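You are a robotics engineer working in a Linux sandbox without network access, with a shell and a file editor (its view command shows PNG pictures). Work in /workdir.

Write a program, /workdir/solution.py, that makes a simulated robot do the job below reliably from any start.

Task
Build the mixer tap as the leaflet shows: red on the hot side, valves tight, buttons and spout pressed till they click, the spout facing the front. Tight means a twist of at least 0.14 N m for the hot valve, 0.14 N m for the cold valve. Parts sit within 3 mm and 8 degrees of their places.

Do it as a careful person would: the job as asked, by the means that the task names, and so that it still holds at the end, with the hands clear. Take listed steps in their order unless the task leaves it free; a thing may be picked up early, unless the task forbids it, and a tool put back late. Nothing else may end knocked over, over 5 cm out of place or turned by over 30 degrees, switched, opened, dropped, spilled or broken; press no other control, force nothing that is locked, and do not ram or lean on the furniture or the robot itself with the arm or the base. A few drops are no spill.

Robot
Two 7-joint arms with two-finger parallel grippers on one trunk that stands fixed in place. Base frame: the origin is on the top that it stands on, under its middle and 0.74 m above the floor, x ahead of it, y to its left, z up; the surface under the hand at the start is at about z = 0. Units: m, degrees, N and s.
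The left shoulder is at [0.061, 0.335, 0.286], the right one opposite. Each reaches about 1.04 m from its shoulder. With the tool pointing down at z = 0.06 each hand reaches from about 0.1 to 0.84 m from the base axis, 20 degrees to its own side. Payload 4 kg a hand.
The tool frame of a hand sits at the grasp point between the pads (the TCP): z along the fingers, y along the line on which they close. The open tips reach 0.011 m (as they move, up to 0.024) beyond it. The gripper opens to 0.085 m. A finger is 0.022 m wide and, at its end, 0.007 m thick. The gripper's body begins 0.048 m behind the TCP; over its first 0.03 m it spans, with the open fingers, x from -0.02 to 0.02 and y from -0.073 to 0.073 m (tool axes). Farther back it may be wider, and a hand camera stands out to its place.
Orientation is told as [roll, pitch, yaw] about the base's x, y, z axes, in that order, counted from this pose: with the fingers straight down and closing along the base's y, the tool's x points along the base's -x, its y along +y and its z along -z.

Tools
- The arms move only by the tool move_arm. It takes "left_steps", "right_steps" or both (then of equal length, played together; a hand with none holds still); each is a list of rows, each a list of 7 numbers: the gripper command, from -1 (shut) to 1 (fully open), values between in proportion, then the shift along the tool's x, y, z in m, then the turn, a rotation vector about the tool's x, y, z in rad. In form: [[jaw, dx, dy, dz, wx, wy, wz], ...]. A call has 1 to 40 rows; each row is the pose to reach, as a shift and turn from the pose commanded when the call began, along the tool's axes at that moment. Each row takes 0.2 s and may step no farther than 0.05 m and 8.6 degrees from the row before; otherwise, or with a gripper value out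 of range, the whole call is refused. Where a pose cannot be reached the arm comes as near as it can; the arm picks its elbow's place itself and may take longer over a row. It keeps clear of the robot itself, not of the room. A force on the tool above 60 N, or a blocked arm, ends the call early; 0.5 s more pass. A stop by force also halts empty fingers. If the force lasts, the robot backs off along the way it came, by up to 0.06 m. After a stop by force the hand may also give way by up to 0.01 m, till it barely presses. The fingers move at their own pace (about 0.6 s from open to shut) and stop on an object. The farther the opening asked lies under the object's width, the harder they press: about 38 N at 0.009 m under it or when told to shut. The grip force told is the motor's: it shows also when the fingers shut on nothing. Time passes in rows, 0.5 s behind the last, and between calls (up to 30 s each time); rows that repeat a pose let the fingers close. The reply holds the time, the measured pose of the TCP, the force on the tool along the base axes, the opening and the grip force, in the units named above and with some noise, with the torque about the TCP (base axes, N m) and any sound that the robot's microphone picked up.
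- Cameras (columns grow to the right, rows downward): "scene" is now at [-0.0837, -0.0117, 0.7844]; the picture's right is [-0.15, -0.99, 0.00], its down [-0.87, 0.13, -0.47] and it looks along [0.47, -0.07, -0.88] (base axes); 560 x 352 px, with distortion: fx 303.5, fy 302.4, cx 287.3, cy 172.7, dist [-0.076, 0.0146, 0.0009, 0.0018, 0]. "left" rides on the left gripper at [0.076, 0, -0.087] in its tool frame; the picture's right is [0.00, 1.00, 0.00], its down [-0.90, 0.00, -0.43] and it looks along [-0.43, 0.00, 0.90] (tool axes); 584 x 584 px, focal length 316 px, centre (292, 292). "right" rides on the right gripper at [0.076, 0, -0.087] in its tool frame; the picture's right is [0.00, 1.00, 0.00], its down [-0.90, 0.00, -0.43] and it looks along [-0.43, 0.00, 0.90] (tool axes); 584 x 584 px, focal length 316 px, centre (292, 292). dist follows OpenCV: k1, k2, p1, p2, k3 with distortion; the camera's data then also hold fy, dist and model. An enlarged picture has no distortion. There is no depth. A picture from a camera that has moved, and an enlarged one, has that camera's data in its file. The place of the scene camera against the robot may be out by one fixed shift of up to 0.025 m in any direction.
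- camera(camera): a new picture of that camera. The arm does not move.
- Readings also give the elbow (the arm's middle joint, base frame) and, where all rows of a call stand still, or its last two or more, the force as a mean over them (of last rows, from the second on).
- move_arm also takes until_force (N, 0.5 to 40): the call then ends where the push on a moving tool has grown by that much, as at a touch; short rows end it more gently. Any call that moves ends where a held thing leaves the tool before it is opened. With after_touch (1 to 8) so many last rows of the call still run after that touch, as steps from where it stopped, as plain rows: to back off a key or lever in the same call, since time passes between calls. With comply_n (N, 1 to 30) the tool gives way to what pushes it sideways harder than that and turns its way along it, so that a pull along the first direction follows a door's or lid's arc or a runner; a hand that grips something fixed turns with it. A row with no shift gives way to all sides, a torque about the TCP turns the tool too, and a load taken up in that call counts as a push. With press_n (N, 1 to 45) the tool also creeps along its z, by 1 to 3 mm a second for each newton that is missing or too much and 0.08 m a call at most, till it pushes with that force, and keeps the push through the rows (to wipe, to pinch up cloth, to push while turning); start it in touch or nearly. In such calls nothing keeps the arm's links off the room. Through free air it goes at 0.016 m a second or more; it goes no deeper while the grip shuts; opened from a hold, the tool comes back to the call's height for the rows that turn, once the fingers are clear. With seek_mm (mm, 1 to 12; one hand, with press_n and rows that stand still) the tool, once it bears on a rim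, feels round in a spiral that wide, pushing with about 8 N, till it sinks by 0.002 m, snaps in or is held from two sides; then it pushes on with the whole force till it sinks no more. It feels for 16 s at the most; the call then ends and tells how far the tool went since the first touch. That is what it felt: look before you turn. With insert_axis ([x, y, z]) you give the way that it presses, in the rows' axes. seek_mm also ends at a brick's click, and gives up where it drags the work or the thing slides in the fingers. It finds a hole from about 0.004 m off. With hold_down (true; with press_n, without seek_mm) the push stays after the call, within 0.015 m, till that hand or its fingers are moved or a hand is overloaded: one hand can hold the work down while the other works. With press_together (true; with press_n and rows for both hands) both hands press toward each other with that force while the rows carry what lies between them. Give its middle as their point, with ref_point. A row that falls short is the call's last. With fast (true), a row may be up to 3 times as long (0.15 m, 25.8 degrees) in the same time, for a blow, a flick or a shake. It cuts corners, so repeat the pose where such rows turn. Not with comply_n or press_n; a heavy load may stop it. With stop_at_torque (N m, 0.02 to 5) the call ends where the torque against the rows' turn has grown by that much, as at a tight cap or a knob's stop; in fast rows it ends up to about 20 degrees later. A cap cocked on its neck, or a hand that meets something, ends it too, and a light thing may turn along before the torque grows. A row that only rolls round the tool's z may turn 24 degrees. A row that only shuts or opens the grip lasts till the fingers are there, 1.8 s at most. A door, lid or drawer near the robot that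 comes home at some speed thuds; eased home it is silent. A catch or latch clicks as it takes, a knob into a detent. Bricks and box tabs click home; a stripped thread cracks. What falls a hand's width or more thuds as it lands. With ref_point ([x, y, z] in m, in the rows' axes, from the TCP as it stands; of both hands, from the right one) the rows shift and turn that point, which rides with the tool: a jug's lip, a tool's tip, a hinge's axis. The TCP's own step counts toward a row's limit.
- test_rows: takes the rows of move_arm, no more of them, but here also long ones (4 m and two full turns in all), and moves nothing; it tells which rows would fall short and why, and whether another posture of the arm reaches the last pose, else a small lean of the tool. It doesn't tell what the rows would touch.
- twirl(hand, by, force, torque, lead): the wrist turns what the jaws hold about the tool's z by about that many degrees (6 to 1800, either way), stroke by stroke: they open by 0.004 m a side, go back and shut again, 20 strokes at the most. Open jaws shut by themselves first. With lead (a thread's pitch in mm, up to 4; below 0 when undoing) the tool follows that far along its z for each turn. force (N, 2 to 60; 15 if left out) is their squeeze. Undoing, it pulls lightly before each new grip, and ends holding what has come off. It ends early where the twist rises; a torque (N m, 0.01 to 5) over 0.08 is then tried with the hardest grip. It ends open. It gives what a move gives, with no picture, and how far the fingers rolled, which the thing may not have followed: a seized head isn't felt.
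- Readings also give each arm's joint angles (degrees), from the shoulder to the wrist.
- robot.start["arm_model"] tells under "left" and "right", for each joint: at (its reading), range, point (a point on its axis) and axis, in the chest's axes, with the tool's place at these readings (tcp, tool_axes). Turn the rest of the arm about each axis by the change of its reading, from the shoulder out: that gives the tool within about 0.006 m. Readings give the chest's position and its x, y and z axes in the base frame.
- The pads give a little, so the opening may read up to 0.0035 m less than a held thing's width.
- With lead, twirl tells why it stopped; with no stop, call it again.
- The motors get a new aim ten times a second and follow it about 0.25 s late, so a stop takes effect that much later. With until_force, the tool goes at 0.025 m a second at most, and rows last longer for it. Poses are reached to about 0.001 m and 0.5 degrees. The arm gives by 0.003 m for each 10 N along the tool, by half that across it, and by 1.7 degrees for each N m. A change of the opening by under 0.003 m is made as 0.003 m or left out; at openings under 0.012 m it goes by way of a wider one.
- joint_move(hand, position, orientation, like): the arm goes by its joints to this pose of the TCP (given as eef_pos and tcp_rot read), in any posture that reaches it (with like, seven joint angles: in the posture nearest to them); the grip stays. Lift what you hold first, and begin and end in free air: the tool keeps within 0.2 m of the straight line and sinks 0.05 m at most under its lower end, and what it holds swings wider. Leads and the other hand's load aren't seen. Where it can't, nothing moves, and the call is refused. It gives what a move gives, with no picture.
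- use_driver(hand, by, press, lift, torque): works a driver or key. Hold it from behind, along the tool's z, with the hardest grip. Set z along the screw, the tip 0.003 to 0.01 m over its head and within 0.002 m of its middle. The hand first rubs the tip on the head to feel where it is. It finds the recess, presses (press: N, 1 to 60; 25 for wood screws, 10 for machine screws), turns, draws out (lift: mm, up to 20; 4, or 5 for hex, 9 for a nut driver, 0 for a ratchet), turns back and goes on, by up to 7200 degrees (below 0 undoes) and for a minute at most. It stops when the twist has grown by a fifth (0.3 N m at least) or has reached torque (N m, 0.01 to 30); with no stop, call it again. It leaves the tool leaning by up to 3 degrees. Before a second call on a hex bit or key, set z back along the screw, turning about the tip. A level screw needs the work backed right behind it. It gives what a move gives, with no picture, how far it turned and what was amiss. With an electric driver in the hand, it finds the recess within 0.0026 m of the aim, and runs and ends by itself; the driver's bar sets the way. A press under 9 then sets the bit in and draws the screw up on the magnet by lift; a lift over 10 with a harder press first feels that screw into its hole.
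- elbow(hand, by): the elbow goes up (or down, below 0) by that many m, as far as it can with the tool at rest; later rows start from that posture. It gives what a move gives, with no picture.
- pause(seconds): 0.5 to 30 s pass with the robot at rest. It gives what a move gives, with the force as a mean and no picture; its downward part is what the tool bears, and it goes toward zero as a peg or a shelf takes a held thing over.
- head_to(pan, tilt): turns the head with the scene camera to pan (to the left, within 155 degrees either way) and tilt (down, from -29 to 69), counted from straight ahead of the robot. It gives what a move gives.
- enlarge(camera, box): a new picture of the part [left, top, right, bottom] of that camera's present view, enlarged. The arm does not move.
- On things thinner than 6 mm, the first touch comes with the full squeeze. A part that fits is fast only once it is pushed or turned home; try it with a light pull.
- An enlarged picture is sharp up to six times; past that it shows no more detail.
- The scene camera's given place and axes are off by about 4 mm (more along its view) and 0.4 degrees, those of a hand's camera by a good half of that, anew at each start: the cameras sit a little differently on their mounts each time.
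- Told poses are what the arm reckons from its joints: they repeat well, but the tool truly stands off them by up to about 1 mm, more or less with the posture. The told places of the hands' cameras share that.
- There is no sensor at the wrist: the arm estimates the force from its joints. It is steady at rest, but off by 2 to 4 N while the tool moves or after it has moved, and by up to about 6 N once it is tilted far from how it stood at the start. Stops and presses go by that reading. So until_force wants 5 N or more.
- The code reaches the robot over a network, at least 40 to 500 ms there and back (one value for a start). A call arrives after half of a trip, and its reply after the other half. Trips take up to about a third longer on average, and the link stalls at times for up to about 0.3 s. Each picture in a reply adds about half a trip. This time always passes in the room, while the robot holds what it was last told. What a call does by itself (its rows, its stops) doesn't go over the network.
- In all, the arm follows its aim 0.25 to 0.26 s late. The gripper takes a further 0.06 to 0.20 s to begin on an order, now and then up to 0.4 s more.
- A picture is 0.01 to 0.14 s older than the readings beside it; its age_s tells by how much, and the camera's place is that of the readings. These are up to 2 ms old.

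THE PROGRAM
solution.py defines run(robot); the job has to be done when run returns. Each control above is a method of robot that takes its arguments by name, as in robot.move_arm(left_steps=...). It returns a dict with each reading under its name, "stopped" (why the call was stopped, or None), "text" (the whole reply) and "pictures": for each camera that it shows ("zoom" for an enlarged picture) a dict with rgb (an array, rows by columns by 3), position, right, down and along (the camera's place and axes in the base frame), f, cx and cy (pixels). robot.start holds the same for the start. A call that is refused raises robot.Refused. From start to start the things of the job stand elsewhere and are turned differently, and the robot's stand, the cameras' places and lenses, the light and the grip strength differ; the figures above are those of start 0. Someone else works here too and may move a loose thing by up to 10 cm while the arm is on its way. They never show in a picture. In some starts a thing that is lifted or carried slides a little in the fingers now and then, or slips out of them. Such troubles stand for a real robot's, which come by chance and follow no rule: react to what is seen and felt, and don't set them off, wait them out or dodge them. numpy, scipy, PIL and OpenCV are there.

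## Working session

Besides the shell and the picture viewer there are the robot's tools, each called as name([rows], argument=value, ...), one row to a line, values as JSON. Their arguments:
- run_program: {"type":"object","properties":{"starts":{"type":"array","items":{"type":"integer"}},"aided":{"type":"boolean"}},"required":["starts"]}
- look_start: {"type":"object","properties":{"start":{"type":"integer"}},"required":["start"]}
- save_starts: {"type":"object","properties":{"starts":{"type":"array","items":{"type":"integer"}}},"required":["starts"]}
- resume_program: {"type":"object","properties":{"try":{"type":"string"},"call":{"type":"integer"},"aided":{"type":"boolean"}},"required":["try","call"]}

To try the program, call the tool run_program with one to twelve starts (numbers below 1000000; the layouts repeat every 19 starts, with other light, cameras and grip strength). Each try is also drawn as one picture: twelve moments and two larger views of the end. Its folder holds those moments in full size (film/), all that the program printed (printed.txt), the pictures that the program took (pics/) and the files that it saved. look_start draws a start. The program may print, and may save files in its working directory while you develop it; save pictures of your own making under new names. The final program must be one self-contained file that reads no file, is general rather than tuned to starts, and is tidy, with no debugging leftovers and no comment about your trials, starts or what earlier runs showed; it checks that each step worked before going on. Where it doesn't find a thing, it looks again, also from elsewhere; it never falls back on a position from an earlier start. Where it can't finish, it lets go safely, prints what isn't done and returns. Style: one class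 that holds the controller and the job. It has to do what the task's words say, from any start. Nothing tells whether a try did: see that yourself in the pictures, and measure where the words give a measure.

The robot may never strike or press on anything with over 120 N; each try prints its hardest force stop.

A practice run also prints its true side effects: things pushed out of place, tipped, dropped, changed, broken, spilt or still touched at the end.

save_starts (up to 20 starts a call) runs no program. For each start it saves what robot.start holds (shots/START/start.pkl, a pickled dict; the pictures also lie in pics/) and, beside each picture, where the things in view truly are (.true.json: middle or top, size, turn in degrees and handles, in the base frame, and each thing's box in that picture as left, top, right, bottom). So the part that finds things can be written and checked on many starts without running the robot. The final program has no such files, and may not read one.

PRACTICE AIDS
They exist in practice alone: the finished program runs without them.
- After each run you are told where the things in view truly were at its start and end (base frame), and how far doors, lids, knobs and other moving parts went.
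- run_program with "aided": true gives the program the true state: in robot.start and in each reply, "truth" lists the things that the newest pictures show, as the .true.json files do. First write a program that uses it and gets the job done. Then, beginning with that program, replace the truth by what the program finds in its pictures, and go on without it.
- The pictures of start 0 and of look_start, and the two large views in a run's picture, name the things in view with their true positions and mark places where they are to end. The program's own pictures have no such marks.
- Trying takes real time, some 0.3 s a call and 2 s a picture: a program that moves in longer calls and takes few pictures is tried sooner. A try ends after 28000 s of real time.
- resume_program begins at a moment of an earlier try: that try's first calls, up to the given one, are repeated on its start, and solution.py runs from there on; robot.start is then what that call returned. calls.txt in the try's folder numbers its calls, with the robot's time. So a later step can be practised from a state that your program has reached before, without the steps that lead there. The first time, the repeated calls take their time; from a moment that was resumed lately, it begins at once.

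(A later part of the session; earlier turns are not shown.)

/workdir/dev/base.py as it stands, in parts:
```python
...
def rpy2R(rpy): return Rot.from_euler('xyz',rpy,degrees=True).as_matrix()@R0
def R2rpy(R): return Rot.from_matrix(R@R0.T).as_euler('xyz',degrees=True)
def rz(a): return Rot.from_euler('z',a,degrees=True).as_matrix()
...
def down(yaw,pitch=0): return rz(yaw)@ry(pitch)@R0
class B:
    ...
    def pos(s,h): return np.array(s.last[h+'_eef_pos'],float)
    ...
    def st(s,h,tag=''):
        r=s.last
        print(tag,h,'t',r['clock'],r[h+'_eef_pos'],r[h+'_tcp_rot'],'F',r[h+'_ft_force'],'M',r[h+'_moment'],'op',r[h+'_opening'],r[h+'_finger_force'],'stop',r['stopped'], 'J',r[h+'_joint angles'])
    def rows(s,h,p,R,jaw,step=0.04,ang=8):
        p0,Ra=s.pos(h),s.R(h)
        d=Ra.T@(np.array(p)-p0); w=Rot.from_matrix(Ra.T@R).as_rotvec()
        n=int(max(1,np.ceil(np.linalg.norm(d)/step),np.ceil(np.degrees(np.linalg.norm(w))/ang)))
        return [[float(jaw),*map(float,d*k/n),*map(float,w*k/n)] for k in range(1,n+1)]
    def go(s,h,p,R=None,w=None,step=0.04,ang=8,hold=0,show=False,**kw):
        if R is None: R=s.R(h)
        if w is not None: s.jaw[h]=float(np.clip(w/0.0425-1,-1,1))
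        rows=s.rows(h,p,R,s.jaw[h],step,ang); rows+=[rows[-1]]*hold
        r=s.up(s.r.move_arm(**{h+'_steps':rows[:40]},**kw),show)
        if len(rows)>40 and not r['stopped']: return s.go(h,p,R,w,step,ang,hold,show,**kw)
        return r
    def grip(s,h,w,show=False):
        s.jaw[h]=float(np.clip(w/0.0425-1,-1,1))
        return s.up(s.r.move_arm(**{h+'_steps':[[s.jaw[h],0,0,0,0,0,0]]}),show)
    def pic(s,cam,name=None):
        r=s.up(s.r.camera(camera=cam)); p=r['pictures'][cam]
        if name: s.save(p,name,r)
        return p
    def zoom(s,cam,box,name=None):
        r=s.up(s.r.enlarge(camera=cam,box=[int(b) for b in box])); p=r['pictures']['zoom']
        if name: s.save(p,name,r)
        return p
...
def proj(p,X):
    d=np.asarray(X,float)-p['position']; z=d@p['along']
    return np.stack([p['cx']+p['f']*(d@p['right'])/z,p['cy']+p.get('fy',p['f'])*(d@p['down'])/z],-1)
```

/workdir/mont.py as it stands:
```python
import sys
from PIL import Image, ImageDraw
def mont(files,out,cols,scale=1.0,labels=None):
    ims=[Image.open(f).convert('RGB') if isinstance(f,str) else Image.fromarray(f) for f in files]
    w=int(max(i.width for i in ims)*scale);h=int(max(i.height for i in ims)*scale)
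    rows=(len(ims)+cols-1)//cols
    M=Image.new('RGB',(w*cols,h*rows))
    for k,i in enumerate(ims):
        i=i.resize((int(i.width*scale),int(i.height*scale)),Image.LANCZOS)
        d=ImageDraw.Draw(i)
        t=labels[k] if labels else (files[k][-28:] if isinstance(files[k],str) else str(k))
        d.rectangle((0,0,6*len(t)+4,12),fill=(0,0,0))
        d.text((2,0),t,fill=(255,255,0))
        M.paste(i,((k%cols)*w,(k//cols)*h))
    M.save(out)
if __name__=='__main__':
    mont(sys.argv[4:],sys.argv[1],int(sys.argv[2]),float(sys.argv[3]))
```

View /workdir/v/a.png

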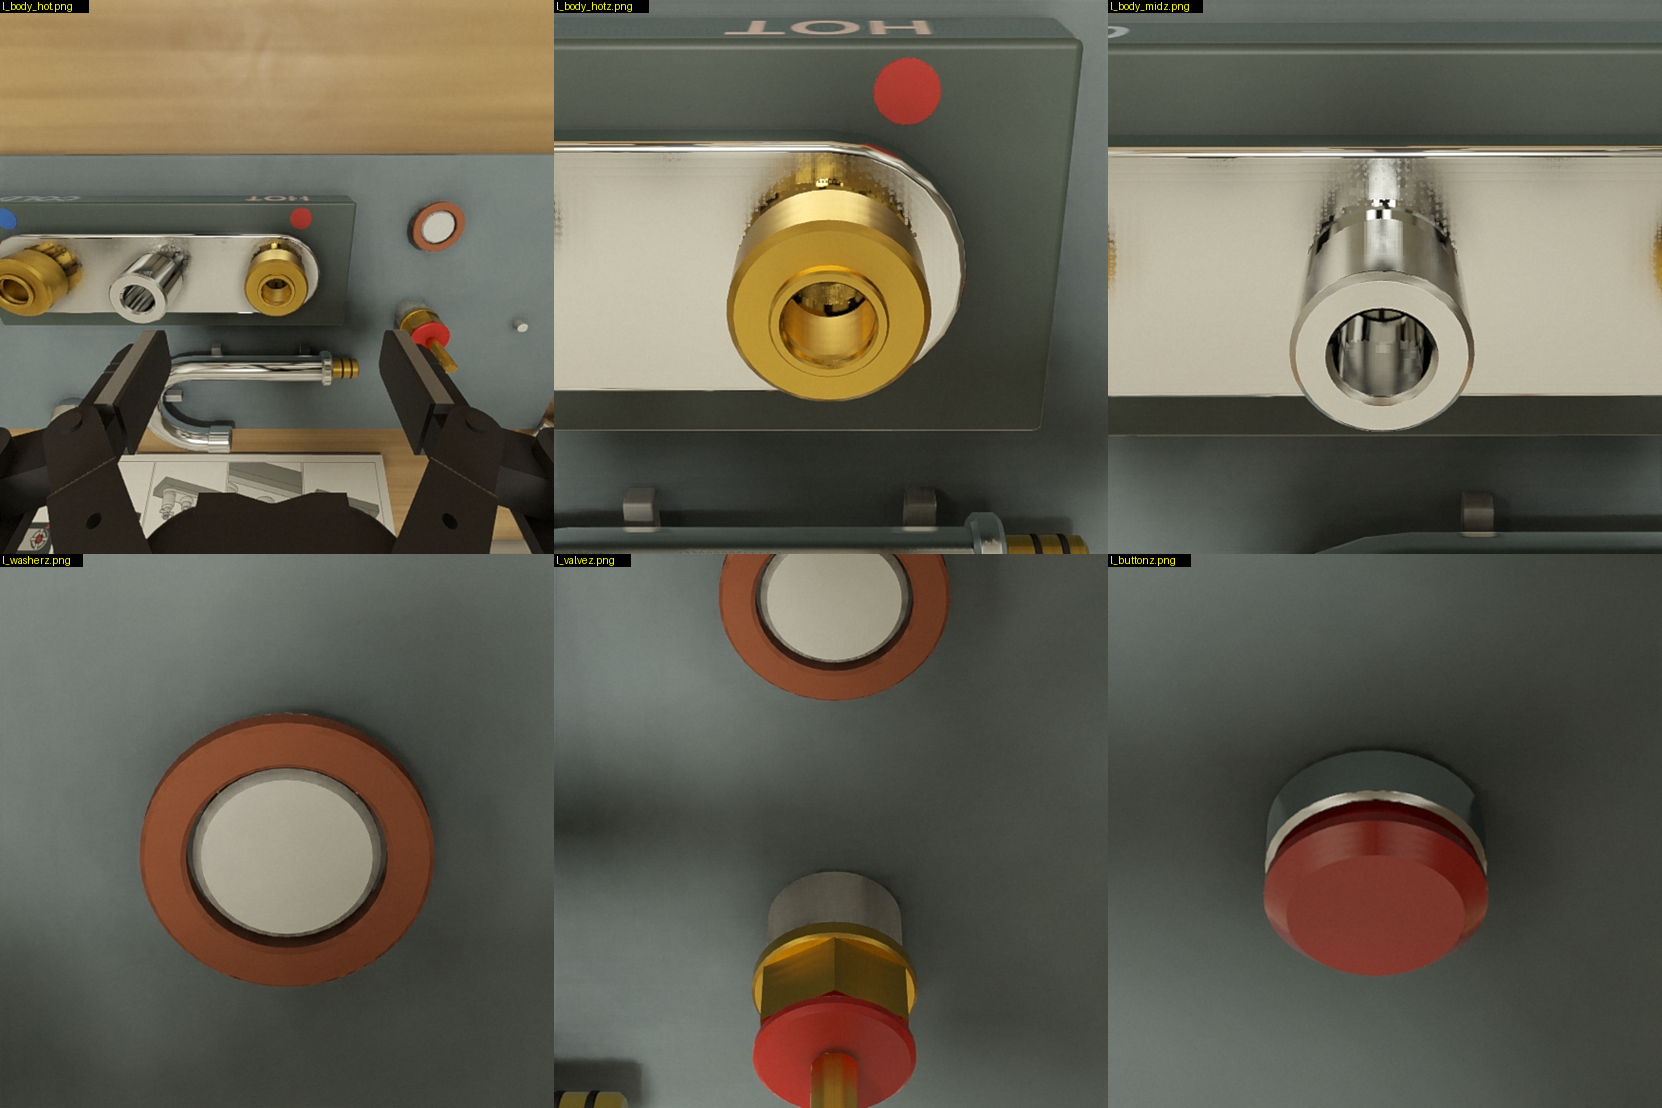

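View /workdir/v/b.png

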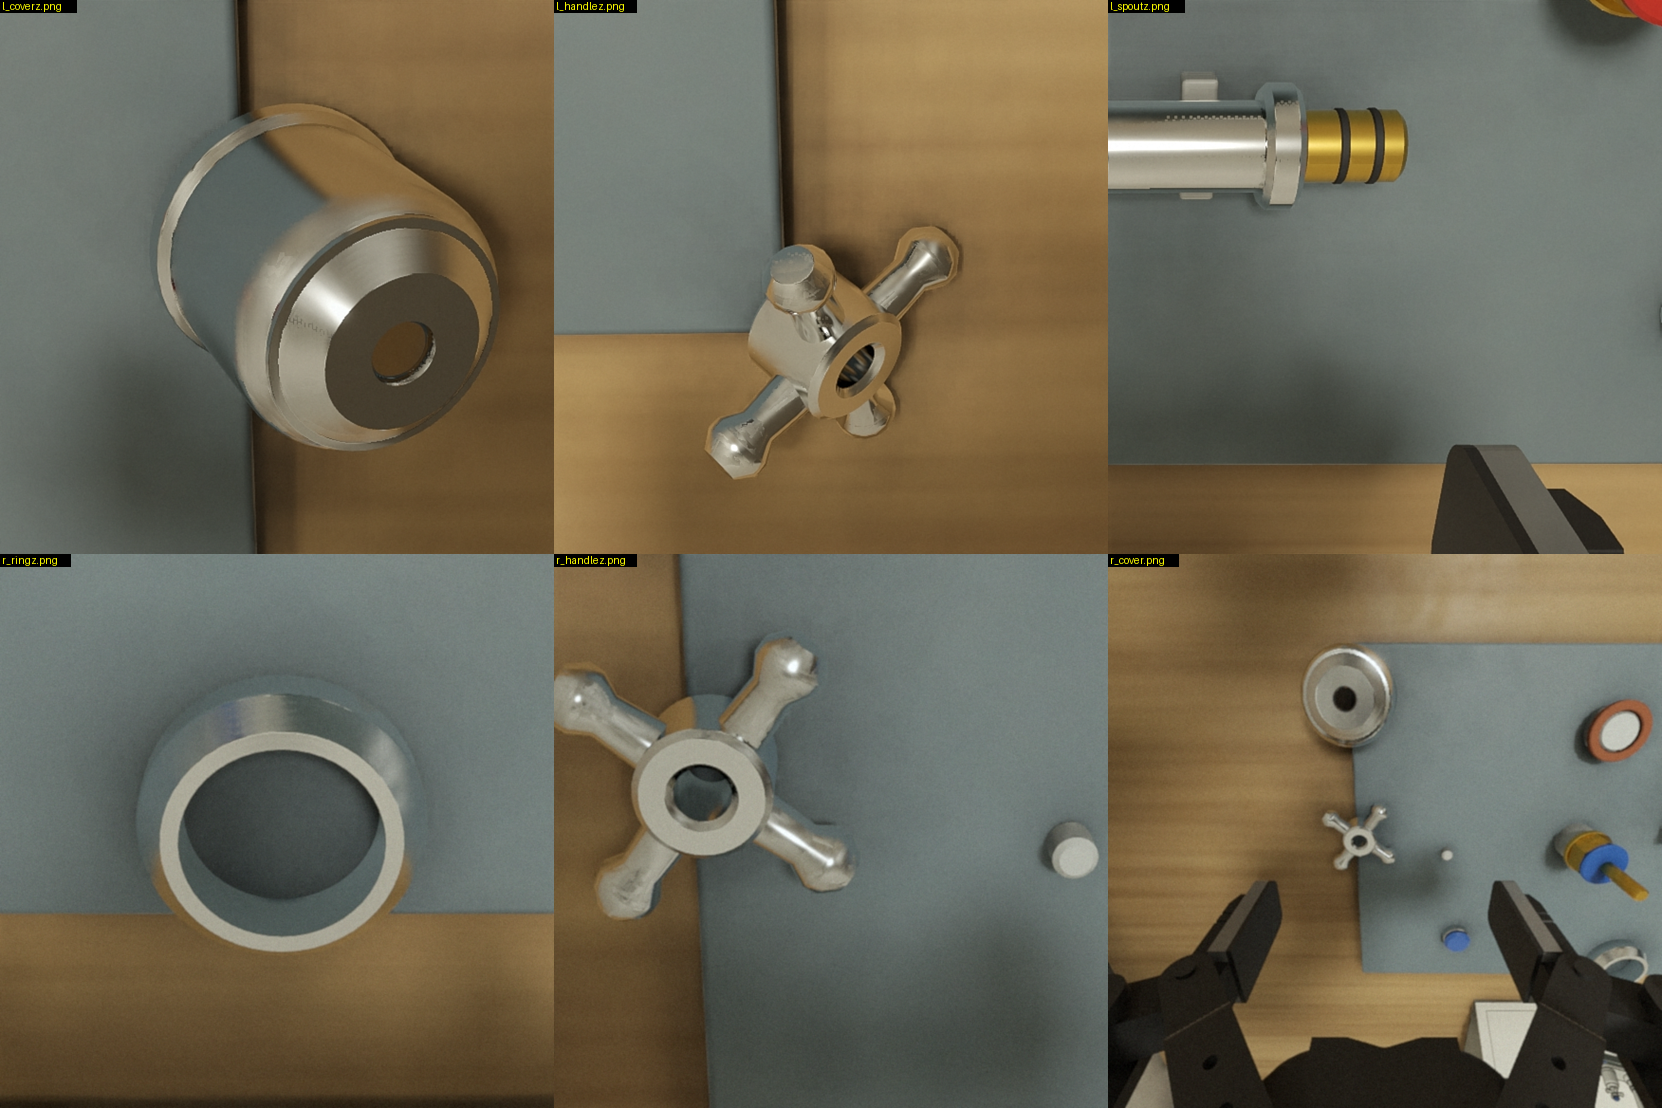

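View /workdir/runs/002_start0/film.png

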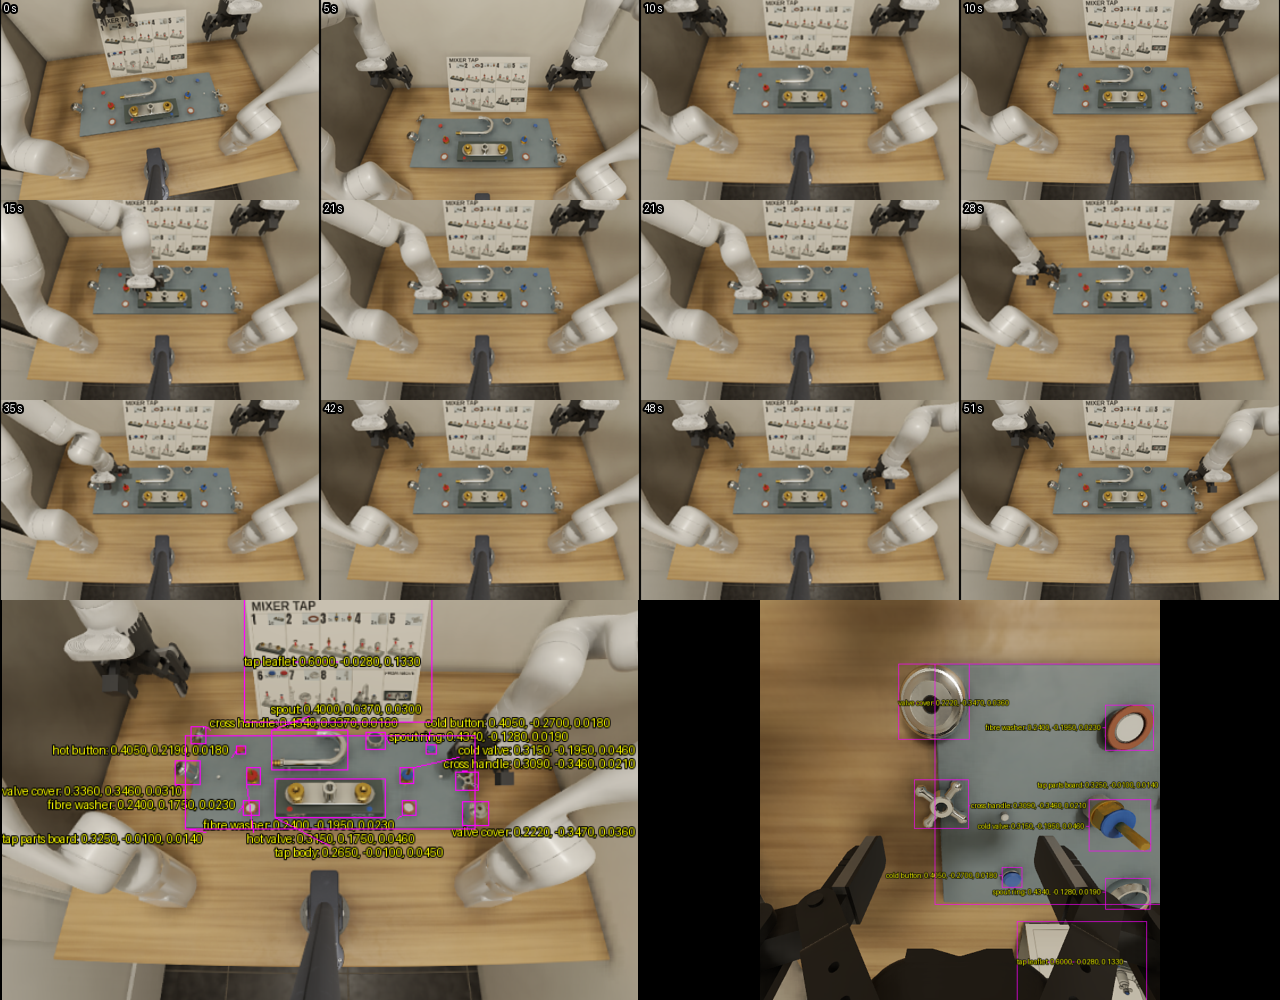

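```bash
cd /workdir; grep -n "dict_keys" runs/002_start0/printed.txt | cut -c1-900; ls runs/002_start0/film; python3 -c "import cv2,scipy,numpy;print(cv2.__version__,scipy.__version__,numpy.__version__)"; which gcc g++ cc
```

```text
1:dict_keys(['stopped', 'text', 'clock', 'left_eef_pos', 'left_tcp_rot', 'left_ft_force', 'left_moment', 'left_opening', 'left_finger_force', 'left_joint angles', 'left_elbow', 'right_eef_pos', 'right_tcp_rot', 'right_ft_force', 'right_moment', 'right_opening', 'right_finger_force', 'right_joint angles', 'right_elbow', 'chest position', 'chest axes', 'head pan, tilt', 'truth', 'pictures', 'arm_model'])
24:dict_keys(['stopped', 'text', 'clock', 'left_eef_pos', 'left_tcp_rot', 'left_ft_force', 'left_moment', 'left_opening', 'left_finger_force', 'left_joint angles', 'left_elbow', 'right_eef_pos', 'right_tcp_rot', 'right_ft_force', 'right_moment', 'right_opening', 'right_finger_force', 'right_joint angles', 'right_elbow', "left joints allow a turn about the tool's z of", 'chest position', 'chest axes', 'head pan, tilt', 'truth', 'pictures']) dict_keys([])
00_0s.png
01_5s.png
02_10s.png
03_10s.png
04_15s.png
05_21s.png
06_21s.png
07_28s.png
08_35s.png
09_42s.png
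10_48s.png
11_51s.png
4.12.0 1.16.1 2.3.5which: no gcc in (/usr/local/sbin:/usr/local/bin:/usr/sbin:/usr/bin:/sbin:/bin)
which: no g++ in (/usr/local/sbin:/usr/local/bin:/usr/sbin:/usr/bin:/sbin:/bin)
which: no cc in (/usr/local/sbin:/usr/local/bin:/usr/sbin:/usr/bin:/sbin:/bin)
```

```bash
cd /workdir; python3 - <<'E'
import pickle
for s in range(19):
    d=pickle.load(open(f'shots/{s}/start.pkl','rb'))
    print(s,[(c,p['f'],p['cx'],p['cy'],'dist' in p) for c,p in d['pictures'].items()],d['left_joint angles'],d['right_joint angles'])
E
cat >> dev/base.py <<'E'
CAMT=np.array([0.0764,0,-0.0868]); CAMR=np.array([[0,1,0],[-0.9032,0,-0.4293],[-0.4293,0,0.9032]])
def campose(b,h):
    R=b.R(h); A=CAMR@R.T
    return dict(position=b.pos(h)+R@CAMT,right=A[0],down=A[1],along=A[2],f=316.5,cx=292,cy=292)
def shot(b,h,X,rad,name):
    c=campose(b,h); u=proj(c,X); r=max(49,316.5*rad/np.linalg.norm(np.array(X)-c['position']))
    u=np.clip(u,r,584-r)
    return b.zoom(h,[u[0]-r,u[1]-r,u[0]+r,u[1]+r],name)
def aim(b,h,X,dist,yaw,pitch=0,w=None):
    R=down(yaw,pitch); cam=np.array(X)-dist*(R@CAMR[2])
    r=b.go(h,cam-R@CAMT,R,hold=2,w=w)
    if r['stopped']: b.st(h,'STOP')
E
cat > dev/e2.py <<'E'
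def run(robot):
    b=B(robot); O=np.array([0.265,-0.01,0])
    b.go('right',[0.40,-0.40,0.3],down(-30))
    dot=O+[-0.036,0.093,0.034]
    k=0
    for z,yaws in((0.15,(0,70,140,210)),(0.26,(210,105,0))):
        for y in yaws:
            b.go('left',[dot[0]+0.02,dot[1]-0.02,z],down(y),hold=2); b.st('left')
            b.pic('left',f'cal{k}'); k+=1
    for n,X,rad in(('seat',O+[0,0.075,0.05],0.04),('sock',O+[0,0,0.06],0.04)):
        for i,(y,p) in enumerate(((0,-20),(0,25),(90,20),(180,-25))):
            aim(b,'left',X,0.2,y,p); b.st('left',n); shot(b,'left',X,rad,f'{n}{i}')
    X=O+[0.05,0.185,0.045]
    for i,(y,p) in enumerate(((180,-25),(180,0),(270,-30))):
        aim(b,'left',X,0.2,y,p); b.st('left','valve'); shot(b,'left',X,0.04,f'valve{i}')
    X=O+[0.135,0.047,0.03]
    for i,(y,p) in enumerate(((270,0),(90,0),(0,25))):
        b.go('left',b.pos('left')*[1,1,0]+[0,0,0.2])
        aim(b,'left',X,0.24,y,p); b.st('left','spout'); shot(b,'left',X,0.12,f'spout{i}')
    b.go('left',[0.35,0.3,0.3],down(0))
    for i,w in enumerate((0.085,0.047,0.021,0)):
        b.grip('left',w); b.st('left'); b.pic('left',f'fing{i}')
    b.grip('left',0.085)
    b.go('left',[0.35,0.12,0.25],down(0))
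    b.go('right',[0.35,-0.15,0.27],down(90,-65)); b.st('right')
    b.pic('right','gr0')
    b.go('left',[0.35,0.12,0.25],down(90)); b.pic('right','gr1')
    b.grip('left',0.03); b.pic('right','gr2')
E
cat dev/base.py dev/e2.py > solution.py; python3 -c "
exec(open('dev/base.py').read())
print(down(0,-25)@CAMR[2], down(0,25)@CAMR[2], down(90,-65)@CAMR[2],down(90,-65)[:,2])"
```

```text
0 [('scene', 303.5, 287.3, 172.7, True), ('right', 316.5, 292.0, 292.0, False), ('left', 316.5, 292.0, 292.0, False)] [15.1, 35.2, -26.9, 58.3, 15.0, 89.5, 142.3] [113.3, -31.6, 67.4, 101.0, 29.0, 92.1, 132.0]
1 [('scene', 295.4, 287.3, 172.7, True), ('right', 316.5, 292.0, 292.0, False), ('left', 316.5, 292.0, 292.0, False)] [23.8, 12.8, -18.7, 89.3, 4.2, 78.5, 137.0] [-128.0, -42.4, -74.2, 96.7, -40.9, 95.5, -125.7]
2 [('scene', 276.0, 287.3, 172.7, True), ('right', 316.5, 292.0, 292.0, False), ('left', 316.5, 292.0, 292.0, False)] [-15.2, 11.5, -39.5, 98.1, 7.7, 73.1, 154.1] [4.0, 22.1, -37.1, 81.0, 13.2, 81.3, 138.9]
3 [('scene', 294.9, 287.3, 172.7, True), ('right', 316.5, 292.0, 292.0, False), ('left', 316.5, 292.0, 292.0, False)] [-34.3, 29.8, -82.0, 95.6, 29.8, 81.2, 128.4] [-19.8, 32.3, -56.7, 85.4, 27.3, 77.1, 141.0]
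4 [('scene', 240.9, 287.3, 172.7, True), ('right', 316.5, 292.0, 292.0, False), ('left', 316.5, 292.0, 292.0, False)] [29.7, 23.8, -7.9, 64.7, 3.1, 91.7, 143.1] [-128.4, -41.7, -73.3, 97.1, -39.9, 95.6, -124.5]
5 [('scene', 317.9, 287.3, 172.7, True), ('right', 316.5, 292.0, 292.0, False), ('left', 316.5, 292.0, 292.0, False)] [-2.3, 17.6, -35.3, 91.2, 10.4, 74.6, 145.5] [-38.0, 33.7, -81.9, 80.4, 33.5, 93.5, 139.9]
6 [('scene', 302.7, 287.3, 172.7, True), ('right', 316.5, 292.0, 292.0, False), ('left', 316.5, 292.0, 292.0, False)] [-1.9, 16.2, -34.0, 88.8, 9.1, 77.8, 147.1] [-26.6, 33.5, -64.0, 88.6, 30.6, 77.1, 139.5]
7 [('scene', 292.9, 287.3, 172.7, True), ('right', 316.5, 292.0, 292.0, False), ('left', 316.5, 292.0, 292.0, False)] [-38.7, 27.0, -86.5, 88.9, 26.9, 89.4, 132.3] [-5.7, 19.9, -40.3, 95.0, 13.7, 70.1, 142.4]
8 [('scene', 287.3, 287.3, 172.7, True), ('right', 316.5, 292.0, 292.0, False), ('left', 316.5, 292.0, 292.0, False)] [-2.1, 14.3, -31.2, 90.6, 7.5, 77.2, 150.0] [-18.4, 31.7, -55.6, 83.4, 26.3, 78.6, 141.6]
9 [('scene', 292.8, 287.3, 172.7, True), ('right', 316.5, 292.0, 292.0, False), ('left', 316.5, 292.0, 292.0, False)] [25.8, 39.9, -17.5, 50.8, 11.1, 90.6, 140.7] [24.7, 18.4, 59.5, 89.7, -15.9, 81.0, -144.0]
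10 [('scene', 317.3, 287.3, 172.7, True), ('right', 316.5, 292.0, 292.0, False), ('left', 316.5, 292.0, 292.0, False)] [24.7, 11.7, -17.3, 84.4, 3.5, 84.3, 137.9] [-108.3, -39.4, -62.4, 100.7, -34.6, 98.3, -133.2]
11 [('scene', 270.1, 287.3, 172.7, True), ('right', 316.5, 292.0, 292.0, False), ('left', 316.5, 292.0, 292.0, False)] [-11.0, 31.6, -48.7, 80.0, 23.6, 78.9, 142.2] [-15.2, 16.3, -48.4, 89.0, 12.2, 80.2, 145.8]
12 [('scene', 276.2, 287.3, 172.7, True), ('right', 316.5, 292.0, 292.0, False), ('left', 316.5, 292.0, 292.0, False)] [23.3, 32.5, -33.3, 57.2, 17.2, 94.6, 129.1] [107.1, -37.7, 74.0, 101.5, 36.0, 90.4, 143.2]
13 [('scene', 250.5, 287.3, 172.7, True), ('right', 316.5, 292.0, 292.0, False), ('left', 316.5, 292.0, 292.0, False)] [2.4, 20.8, -36.2, 84.6, 12.4, 78.7, 140.8] [-7.0, 19.4, -43.8, 88.6, 13.7, 77.4, 141.9]
14 [('scene', 256.3, 287.3, 172.7, True), ('right', 316.5, 292.0, 292.0, False), ('left', 316.5, 292.0, 292.0, False)] [-0.9, 15.3, -32.5, 85.6, 8.3, 81.5, 148.1] [-27.2, 31.7, -67.1, 81.3, 29.0, 85.8, 141.3]
15 [('scene', 261.5, 287.3, 172.7, True), ('right', 316.5, 292.0, 292.0, False), ('left', 316.5, 292.0, 292.0, False)] [-6.1, 13.8, -35.1, 89.9, 8.1, 78.9, 150.2] [-14.1, 15.9, -48.2, 84.3, 11.8, 85.0, 146.0]
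16 [('scene', 273.8, 287.3, 172.7, True), ('right', 316.5, 292.0, 292.0, False), ('left', 316.5, 292.0, 292.0, False)] [24.6, 11.1, -16.9, 83.6, 3.2, 85.8, 138.6] [121.6, -27.5, 76.2, 94.5, 26.7, 92.3, 134.1]
17 [('scene', 319.4, 287.3, 172.7, True), ('right', 316.5, 292.0, 292.0, False), ('left', 316.5, 292.0, 292.0, False)] [22.3, 13.4, -21.5, 87.4, 4.9, 80.1, 135.9] [-29.4, 29.8, -67.4, 80.1, 27.3, 87.7, 143.9]
18 [('scene', 320.4, 287.3, 172.7, True), ('right', 316.5, 292.0, 292.0, False), ('left', 316.5, 292.0, 292.0, False)] [29.1, 25.3, -11.6, 62.6, 4.9, 92.6, 140.7] [118.0, -29.5, 72.3, 97.6, 28.0, 91.8, 132.9]
[ 0.77078675  0.         -0.63714717] [ 0.00736912  0.         -1.00000721] [2.22046207e-16 1.00000721e+00 7.36911897e-03] [ 2.01240755e-16  9.06307787e-01 -4.22618262e-01]
```

```bash
cd /workdir; cat >> dev/base.py <<'E'
def unit(v): v=np.asarray(v,float); return v/np.linalg.norm(v,axis=-1,keepdims=True)
def sang(a,b,ax): return np.degrees(np.arctan2(np.cross(a,b)@ax,a@b))
def joints(h,p,R,swivel=0,elbow=None):
    m=np.array([1,1 if h=='left' else -1,1.])
    p=np.array(p)*m; x=R[:,0]*m; z=R[:,2]*m
    S=np.array([0.06,0.33,0.285]); W=p-0.3095*z; L1,L2=0.4208,0.3143
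    d=np.linalg.norm(W-S); u=(W-S)/d; dd=np.clip(d,0.12,L1+L2-1e-3)
    a=(L1**2-L2**2+dd**2)/(2*dd); up=unit(np.array([0,0,1.])-u[2]*u)
    up=Rot.from_rotvec(-u*np.radians(swivel)).apply(up)
    if elbow is not None:
        e=np.array(elbow)*m-S; up=unit(e-(e@u)*u)
    E=S+a*u+np.sqrt(L1**2-a**2)*up
    b=unit(E-S); f=unit(W-E); Z=np.array([0,0,1.])
    n2=unit(np.cross(Z,b)); n4=unit(np.cross(b,f)); n6=unit(np.cross(f,z))
    if n2@n4<0: n2=-n2
    if n6@n4<-0.5: n6=-n6
    return np.array([sang(np.array([0,1.,0]),n2,-Z),sang(Z,b,n2),sang(n2,n4,b),sang(b,f,n4),sang(n4,n6,f),sang(f,z,n6),sang(np.cross(z,n6),x,z)])
def path(h,p0,Ra,p1,Rb,j7,step=0.04,ang=8):
    za,zb=Ra[:,2],Rb[:,2]; ax=np.cross(za,zb); sw=np.arctan2(np.linalg.norm(ax),za@zb)
    sv=unit(ax)*sw if sw>1e-6 else np.zeros(3)
    tw=Rot.from_matrix((Rot.from_rotvec(sv).as_matrix()@Ra).T@Rb).as_rotvec()[2]
    best=None
    for t in (tw,tw-np.sign(tw)*2*np.pi):
        n=int(max(1,np.ceil(np.linalg.norm(p1-p0)/step),np.ceil(np.degrees(np.hypot(sw,t))/ang)))
        P=[(p0+(p1-p0)*k/n,Rot.from_rotvec(sv*k/n).as_matrix()@Ra@rz(np.degrees(t)*k/n)) for k in range(n+1)]
        j=np.unwrap([j7]+[joints(h,*q)[6] for q in P],period=360)
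        c=max(abs(j[-1]),170)+0.01*abs(np.degrees(t))
        if best is None or c<best[0]: best=(c,P[1:])
    return best[1]
def go2(s,h,p,R=None,w=None,step=0.04,ang=8,hold=0,show=False,**kw):
    if R is None: R=s.R(h)
    if w is not None: s.jaw[h]=float(np.clip(w/0.0425-1,-1,1))
    P=path(h,s.pos(h),s.R(h),np.array(p,float),R,s.last[h+'_joint angles'][6],step,ang); P+=[P[-1]]*hold
    while P:
        p0,Ra=s.pos(h),s.R(h); rows=[]
        while P and len(rows)<40:
            w=Rot.from_matrix(Ra.T@P[0][1]).as_rotvec()
            if np.linalg.norm(w)>2.9: break
            rows.append([s.jaw[h],*map(float,Ra.T@(P.pop(0)[0]-p0)),*map(float,w)])
        r=s.up(s.r.move_arm(**{h+'_steps':rows},**kw),show)
        if r['stopped']: break
    return r
B.go=go2
def home(b,h,p,yaw):
    R=down(yaw); r=b.up(b.r.joint_move(hand=h,position=[float(x) for x in p],orientation=[float(x) for x in R2rpy(R)],like=[float(x) for x in joints(h,p,R)])); b.st(h,'home')
E
python3 - <<'E'
exec(open('dev/base.py').read())
for s in (0,1,2,3,9):
    d=pickle.load(open(f'shots/{s}/start.pkl','rb'))
    for h in('left','right'):
        a=(h,d[h+'_eef_pos'],rpy2R(d[h+'_tcp_rot']))
        print(d[h+'_joint angles'],joints(*a,elbow=d[h+'_elbow']).round(1),joints(*a).round(1))
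E
```

```text
[15.1, 35.2, -26.9, 58.3, 15.0, 89.5, 142.3] [ 13.7  34.7 -29.8  59.   16.4  90.  141.1] [ 28.   32.6  -0.   59.    0.   88.4 152. ]
[113.3, -31.6, 67.4, 101.0, 29.0, 92.1, 132.0] [115.8 -30.8  68.3  99.3  28.4  92.7 131. ] [  8.3  -1.3  -0.   99.3  -0.   81.9 171.9]
[23.8, 12.8, -18.7, 89.3, 4.2, 78.5, 137.0] [ 20.4  12.5 -23.2  89.8   5.   78.7 135.9] [ 38.8  11.7  -0.   89.8   0.   78.5 141.2]
[-128.0, -42.4, -74.2, 96.7, -40.9, 95.5, -125.7] [-126.1  -43.2  -74.    98.   -41.5   95.  -126.8] [-2.900e+00  7.400e+00 -0.000e+00  9.800e+01 -1.000e-01  7.450e+01
 -1.771e+02]
[-15.2, 11.5, -39.5, 98.1, 7.7, 73.1, 154.1] [-20.1  11.  -45.4  99.    8.1  73.4 152.9] [ 17.7   8.2   0.   99.   -0.   72.8 162.3]
[4.0, 22.1, -37.1, 81.0, 13.2, 81.3, 138.9] [  1.5  21.6 -40.8  81.8  14.1  81.8 137.7] [ 29.   18.1  -0.   81.8   0.   80.1 151. ]
[-34.3, 29.8, -82.0, 95.6, 29.8, 81.2, 128.4] [-37.4  28.9 -86.1  97.1  29.2  81.9 127.4] [ 19.4   9.7  -0.   97.1   0.   73.2 160.6]
[-19.8, 32.3, -56.7, 85.4, 27.3, 77.1, 141.0] [-21.8  31.5 -59.7  86.7  27.5  77.7 139.9] [ 14.8  21.8   0.   86.7  -0.   71.6 165.2]
[25.8, 39.9, -17.5, 50.8, 11.1, 90.6, 140.7] [ 24.7  39.7 -20.5  51.1  12.9  91.  139.5] [ 33.2  38.7  -0.   51.1   0.   90.2 146.8]
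[24.7, 18.4, 59.5, 89.7, -15.9, 81.0, -144.0] [  21.1   19.2   54.9   88.1  -15.7   80.9 -145.3] [-1.830e+01  1.320e+01 -0.000e+00  8.810e+01  1.000e-01  7.870e+01
 -1.617e+02]
```

```bash
cd /workdir; sed -i "s|b.go('right',\[0.40,-0.40,0.3\],down(-30))|home(b,'right',[0.40,-0.36,0.3],-60)|" dev/e2.py; cat dev/base.py dev/e2.py > solution.py
```

```text
(no output)
```

run_program(starts=[0])

```text
start 0: the program ran to its end; ended at 121 s after 66 calls; force stops 0; side effects: none; picture: runs/003_start0/film.png
truly, at the start (base frame, m): fibre washer middle [0.24, 0.175, 0.023], turned -90.0 degrees; valve cover middle [0.336, 0.346, 0.031], turned -148.0 degrees; cross handle middle [0.454, 0.337, 0.016], turned -164.0 degrees; fibre washer middle [0.24, -0.195, 0.023], turned -90.0 degrees; valve cover middle [0.222, -0.347, 0.036], turned 136.0 degrees; cross handle middle [0.309, -0.346, 0.021], turned -36.0 degrees; spout ring middle [0.434, -0.128, 0.019], turned -75.0 degrees; hot valve middle [0.315, 0.175, 0.046], turned -90.0 degrees; hot button middle [0.405, 0.219, 0.018], turned 5.0 degrees; cold valve middle [0.315, -0.195, 0.046], turned -90.0 degrees; cold button middle [0.405, -0.27, 0.018], turned -90.0 degrees; spout middle [0.4, 0.037, 0.03], turned 20.0 degrees; tap leaflet middle [0.6, -0.028, 0.133], turned -90.0 degrees; tap parts board middle [0.325, -0.01, 0.014], turned -90.0 degrees; tap body middle [0.265, -0.01, 0.045], turned -90.0 degrees
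truly, at the end (base frame, m): fibre washer middle [0.24, 0.175, 0.023], turned -90.0 degrees; valve cover middle [0.336, 0.346, 0.031], turned -148.0 degrees; cross handle middle [0.454, 0.337, 0.016], turned -164.0 degrees; fibre washer middle [0.24, -0.195, 0.023], turned -90.0 degrees; valve cover middle [0.222, -0.347, 0.036], turned 136.0 degrees; cross handle middle [0.309, -0.346, 0.021], turned -36.0 degrees; spout ring middle [0.434, -0.128, 0.019], turned -75.0 degrees; hot valve middle [0.315, 0.175, 0.046], turned -90.0 degrees; hot button middle [0.405, 0.219, 0.018], turned 5.0 degrees; cold valve middle [0.315, -0.195, 0.046], turned -90.0 degrees; cold button middle [0.405, -0.27, 0.018], turned -90.0 degrees; spout middle [0.4, 0.037, 0.03], turned 20.0 degrees; tap body middle [0.265, -0.01, 0.045], turned -90.0 degrees; tap parts board middle [0.325, -0.01, 0.014], turned -90.0 degrees; tap leaflet middle [0.6, -0.028, 0.133], turned -90.0 degrees
0.5] M [0.1, -0.05, -0.1] op 0.0852 0.0 stop None J [78.4, 20.4, -2.1, 120.5, 32.6, 40.2, 74.2]
sock left t 56.2 [0.2966, -0.0102, 0.149] [-0.2, 25.0, -0.3] F [1.1, -1.0, 0.3] M [-0.05, 0.1, 0.08] op 0.0852 0.1 stop None J [26.0, 40.2, -27.4, 90.3, -1.8, 69.3, 131.0]
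sock left t 60.3 [0.2647, 0.0132, 0.151] [0.1, 20.0, 90.0] F [1.2, 1.2, -0.6] M [0.0, 0.11, 0.02] op 0.0852 0.1 stop None J [34.3, 15.2, -13.5, 128.2, -25.1, 24.3, 64.9]
sock left t 64.7 [0.3126, -0.01, 0.1414] [-0.2, -24.9, 179.9] F [1.8, -0.6, -0.2] M [-0.02, 0.23, 0.15] op 0.0852 0.1 stop None J [52.0, 39.3, 17.0, 89.3, -25.9, 75.7, -25.0]
valve left t 67.4 [0.3628, 0.1759, 0.1259] [-0.2, -24.9, -179.7] F [2.1, -1.6, -0.3] M [0.16, 0.26, 0.15] op 0.0852 0.0 stop None J [33.6, 35.7, 21.3, 101.4, -18.8, 70.9, -3.4]
valve left t 70.0 [0.325, 0.1742, 0.1391] [0.1, -0.1, -179.9] F [1.6, 0.5, -1.4] M [-0.03, 0.27, 0.05] op 0.0852 0.1 stop None J [50.5, 15.5, 24.8, 126.5, -10.3, 39.9, -18.5]
valve left t 74.1 [0.3151, 0.2298, 0.1211] [0.2, -30.2, -90.2] F [-0.1, -0.6, -1.5] M [0.0, -0.06, 0.15] op 0.0852 0.1 stop None J [14.9, 22.2, 35.1, 139.3, -57.2, 51.2, -22.1]
spout left t 78.3 [0.4003, 0.063, 0.1594] [-0.1, 0.2, -89.9] F [0.1, 0.7, 2.0] M [0.03, -0.03, 0.13] op 0.0852 0.1 stop None J [67.1, 30.5, 42.6, 103.0, -24.3, 56.2, -104.7]
spout left t 86.9 [0.4005, 0.0099, 0.1606] [0.1, -0.1, 90.5] F [1.5, 1.4, 0.8] M [-0.18, 0.2, -0.07] op 0.0852 0.1 stop None J [41.4, 30.1, -2.5, 94.9, 1.6, 55.2, 45.1]
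spout left t 92.0 [0.431, 0.0369, 0.1581] [0.2, 25.0, -0.2] F [1.6, -1.4, -1.3] M [0.03, 0.27, 0.08] op 0.0852 0.1 stop None J [16.3, 49.1, -28.7, 70.3, 5.8, 84.5, 138.8]
 left t 96.2 [0.3492, 0.2999, 0.2999] [-0.2, 0.0, 0.1] F [1.1, -1.5, -0.6] M [0.33, -0.03, 0.1] op 0.0852 0.0 stop None J [-20.1, -0.5, -25.1, 108.5, -0.4, 72.0, 175.0]
 left t 98.3 [0.3492, 0.3, 0.2999] [-0.1, 0.0, 0.1] F [1.1, -1.6, -0.5] M [0.33, -0.03, 0.1] op 0.0472 0.0 stop None J [-20.1, -0.5, -25.1, 108.5, -0.4, 72.0, 175.0]
 left t 100.2 [0.3492, 0.3, 0.2999] [-0.2, 0.0, 0.1] F [1.2, -1.5, -0.4] M [0.32, -0.02, 0.11] op 0.0212 0.0 stop None J [-20.1, -0.5, -25.1, 108.5, -0.4, 72.0, 175.0]
 left t 101.9 [0.3492, 0.2999, 0.2999] [-0.2, 0.0, 0.1] F [1.2, -1.5, -0.4] M [0.32, -0.02, 0.1] op 0.0 27.8 stop None J [-20.1, -0.5, -25.1, 108.5, -0.4, 72.0, 175.0]
 right t 114.0 [0.3492, -0.1496, 0.2707] [0.7, -64.9, 89.6] F [0.6, -1.1, 0.5] M [-0.14, 0.12, 0.01] op 0.0852 0.2 stop None J [-8.4, 21.7, 13.8, 129.8, -62.3, 81.8, -25.6]
```

```bash
cd /workdir/runs/003_start0; head -12 printed.txt; python3 ../../mont.py ../../v/a.png 4 0.7 cal0.png cal3.png cal5.png fing0.png fing1.png fing3.png gr0.png gr1.png;  python3 ../../mont.py ../../v/b.png 4 0.72 seat0.png seat3.png sock0.png sock3.png valve0.png valve2.png spout0.png spout2.png
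```

```text
home right t 6.1 [0.4, -0.3602, 0.3001] [0.0, -0.1, -59.8] F [0.8, -1.6, 1.3] M [0.21, 0.14, -0.05] op 0.0852 0.0 stop None J [-0.5, 5.5, 5.2, 102.1, -0.4, 72.3, 126.0]
 left t 9.2 [0.2492, 0.0634, 0.1506] [0.0, 0.0, 0.0] F [2.9, 0.3, -0.2] M [-0.01, 0.4, 0.02] op 0.0852 0.1 stop None J [28.1, 19.0, -32.9, 120.7, 14.7, 44.1, 109.8]
 left t 12.7 [0.2485, 0.0624, 0.1496] [0.1, 0.0, 69.9] F [1.2, 0.9, 0.3] M [0.01, 0.22, 0.04] op 0.0852 0.1 stop None J [40.7, 17.0, -17.0, 121.0, 7.0, 43.0, 47.9]
 left t 16.3 [0.2492, 0.0631, 0.15] [0.1, 0.0, 139.9] F [0.6, 0.3, 1.6] M [-0.05, 0.05, 0.1] op 0.0852 0.0 stop None J [54.0, 15.8, -0.3, 121.6, -0.1, 42.6, -14.2]
 left t 19.8 [0.2491, 0.063, 0.1502] [0.0, -0.1, -149.8] F [1.4, 1.0, -0.3] M [-0.18, 0.05, 0.03] op 0.0852 0.0 stop None J [65.7, 15.8, 13.9, 121.9, -5.6, 42.9, -78.3]
 left t 22.2 [0.2489, 0.0631, 0.2604] [0.0, 0.2, -149.8] F [-0.4, 1.6, -1.4] M [-0.28, -0.05, 0.05] op 0.0852 0.0 stop None J [67.2, 5.6, 13.8, 109.9, -1.2, 64.6, -83.2]
 left t 26.7 [0.2484, 0.0631, 0.2594] [-0.1, -0.1, 104.6] F [0.8, 1.0, -0.1] M [-0.11, 0.12, 0.1] op 0.0852 0.0 stop None J [57.7, 5.8, 3.3, 109.7, -0.2, 64.5, 21.1]
 left t 31.3 [0.2489, 0.063, 0.2596] [-0.3, 0.1, 0.2] F [1.7, 0.1, -0.8] M [0.07, 0.22, 0.15] op 0.0852 0.0 stop None J [53.2, 5.8, -1.2, 109.7, -0.1, 64.4, 125.5]
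seat left t 34.0 [0.2242, 0.0649, 0.1352] [0.2, -19.9, -0.1] F [-0.2, 0.5, 0.8] M [0.06, -0.05, 0.02] op 0.0852 0.1 stop None J [89.9, 14.6, 15.1, 133.8, 31.4, 30.9, 77.6]
seat left t 37.3 [0.2968, 0.0648, 0.1396] [-0.2, 24.9, -0.2] F [1.4, 0.3, -1.3] M [-0.22, 0.29, 0.14] op 0.0852 0.1 stop None J [27.8, 33.5, -11.6, 101.2, -9.7, 65.8, 147.2]
seat left t 41.4 [0.265, 0.089, 0.1416] [0.1, 20.0, 90.0] F [0.7, -1.3, -1.1] M [0.17, -0.06, -0.02] op 0.0852 0.0 stop None J [32.4, 10.9, -0.8, 137.2, -40.0, 26.3, 92.2]
seat left t 45.8 [0.3132, 0.0653, 0.1309] [-0.1, -25.0, -179.9] F [1.6, -0.6, -0.7] M [-0.01, 0.27, 0.14] op 0.0852 0.1 stop None J [52.8, 36.8, 28.0, 100.0, -28.4, 73.1, -11.7]
```

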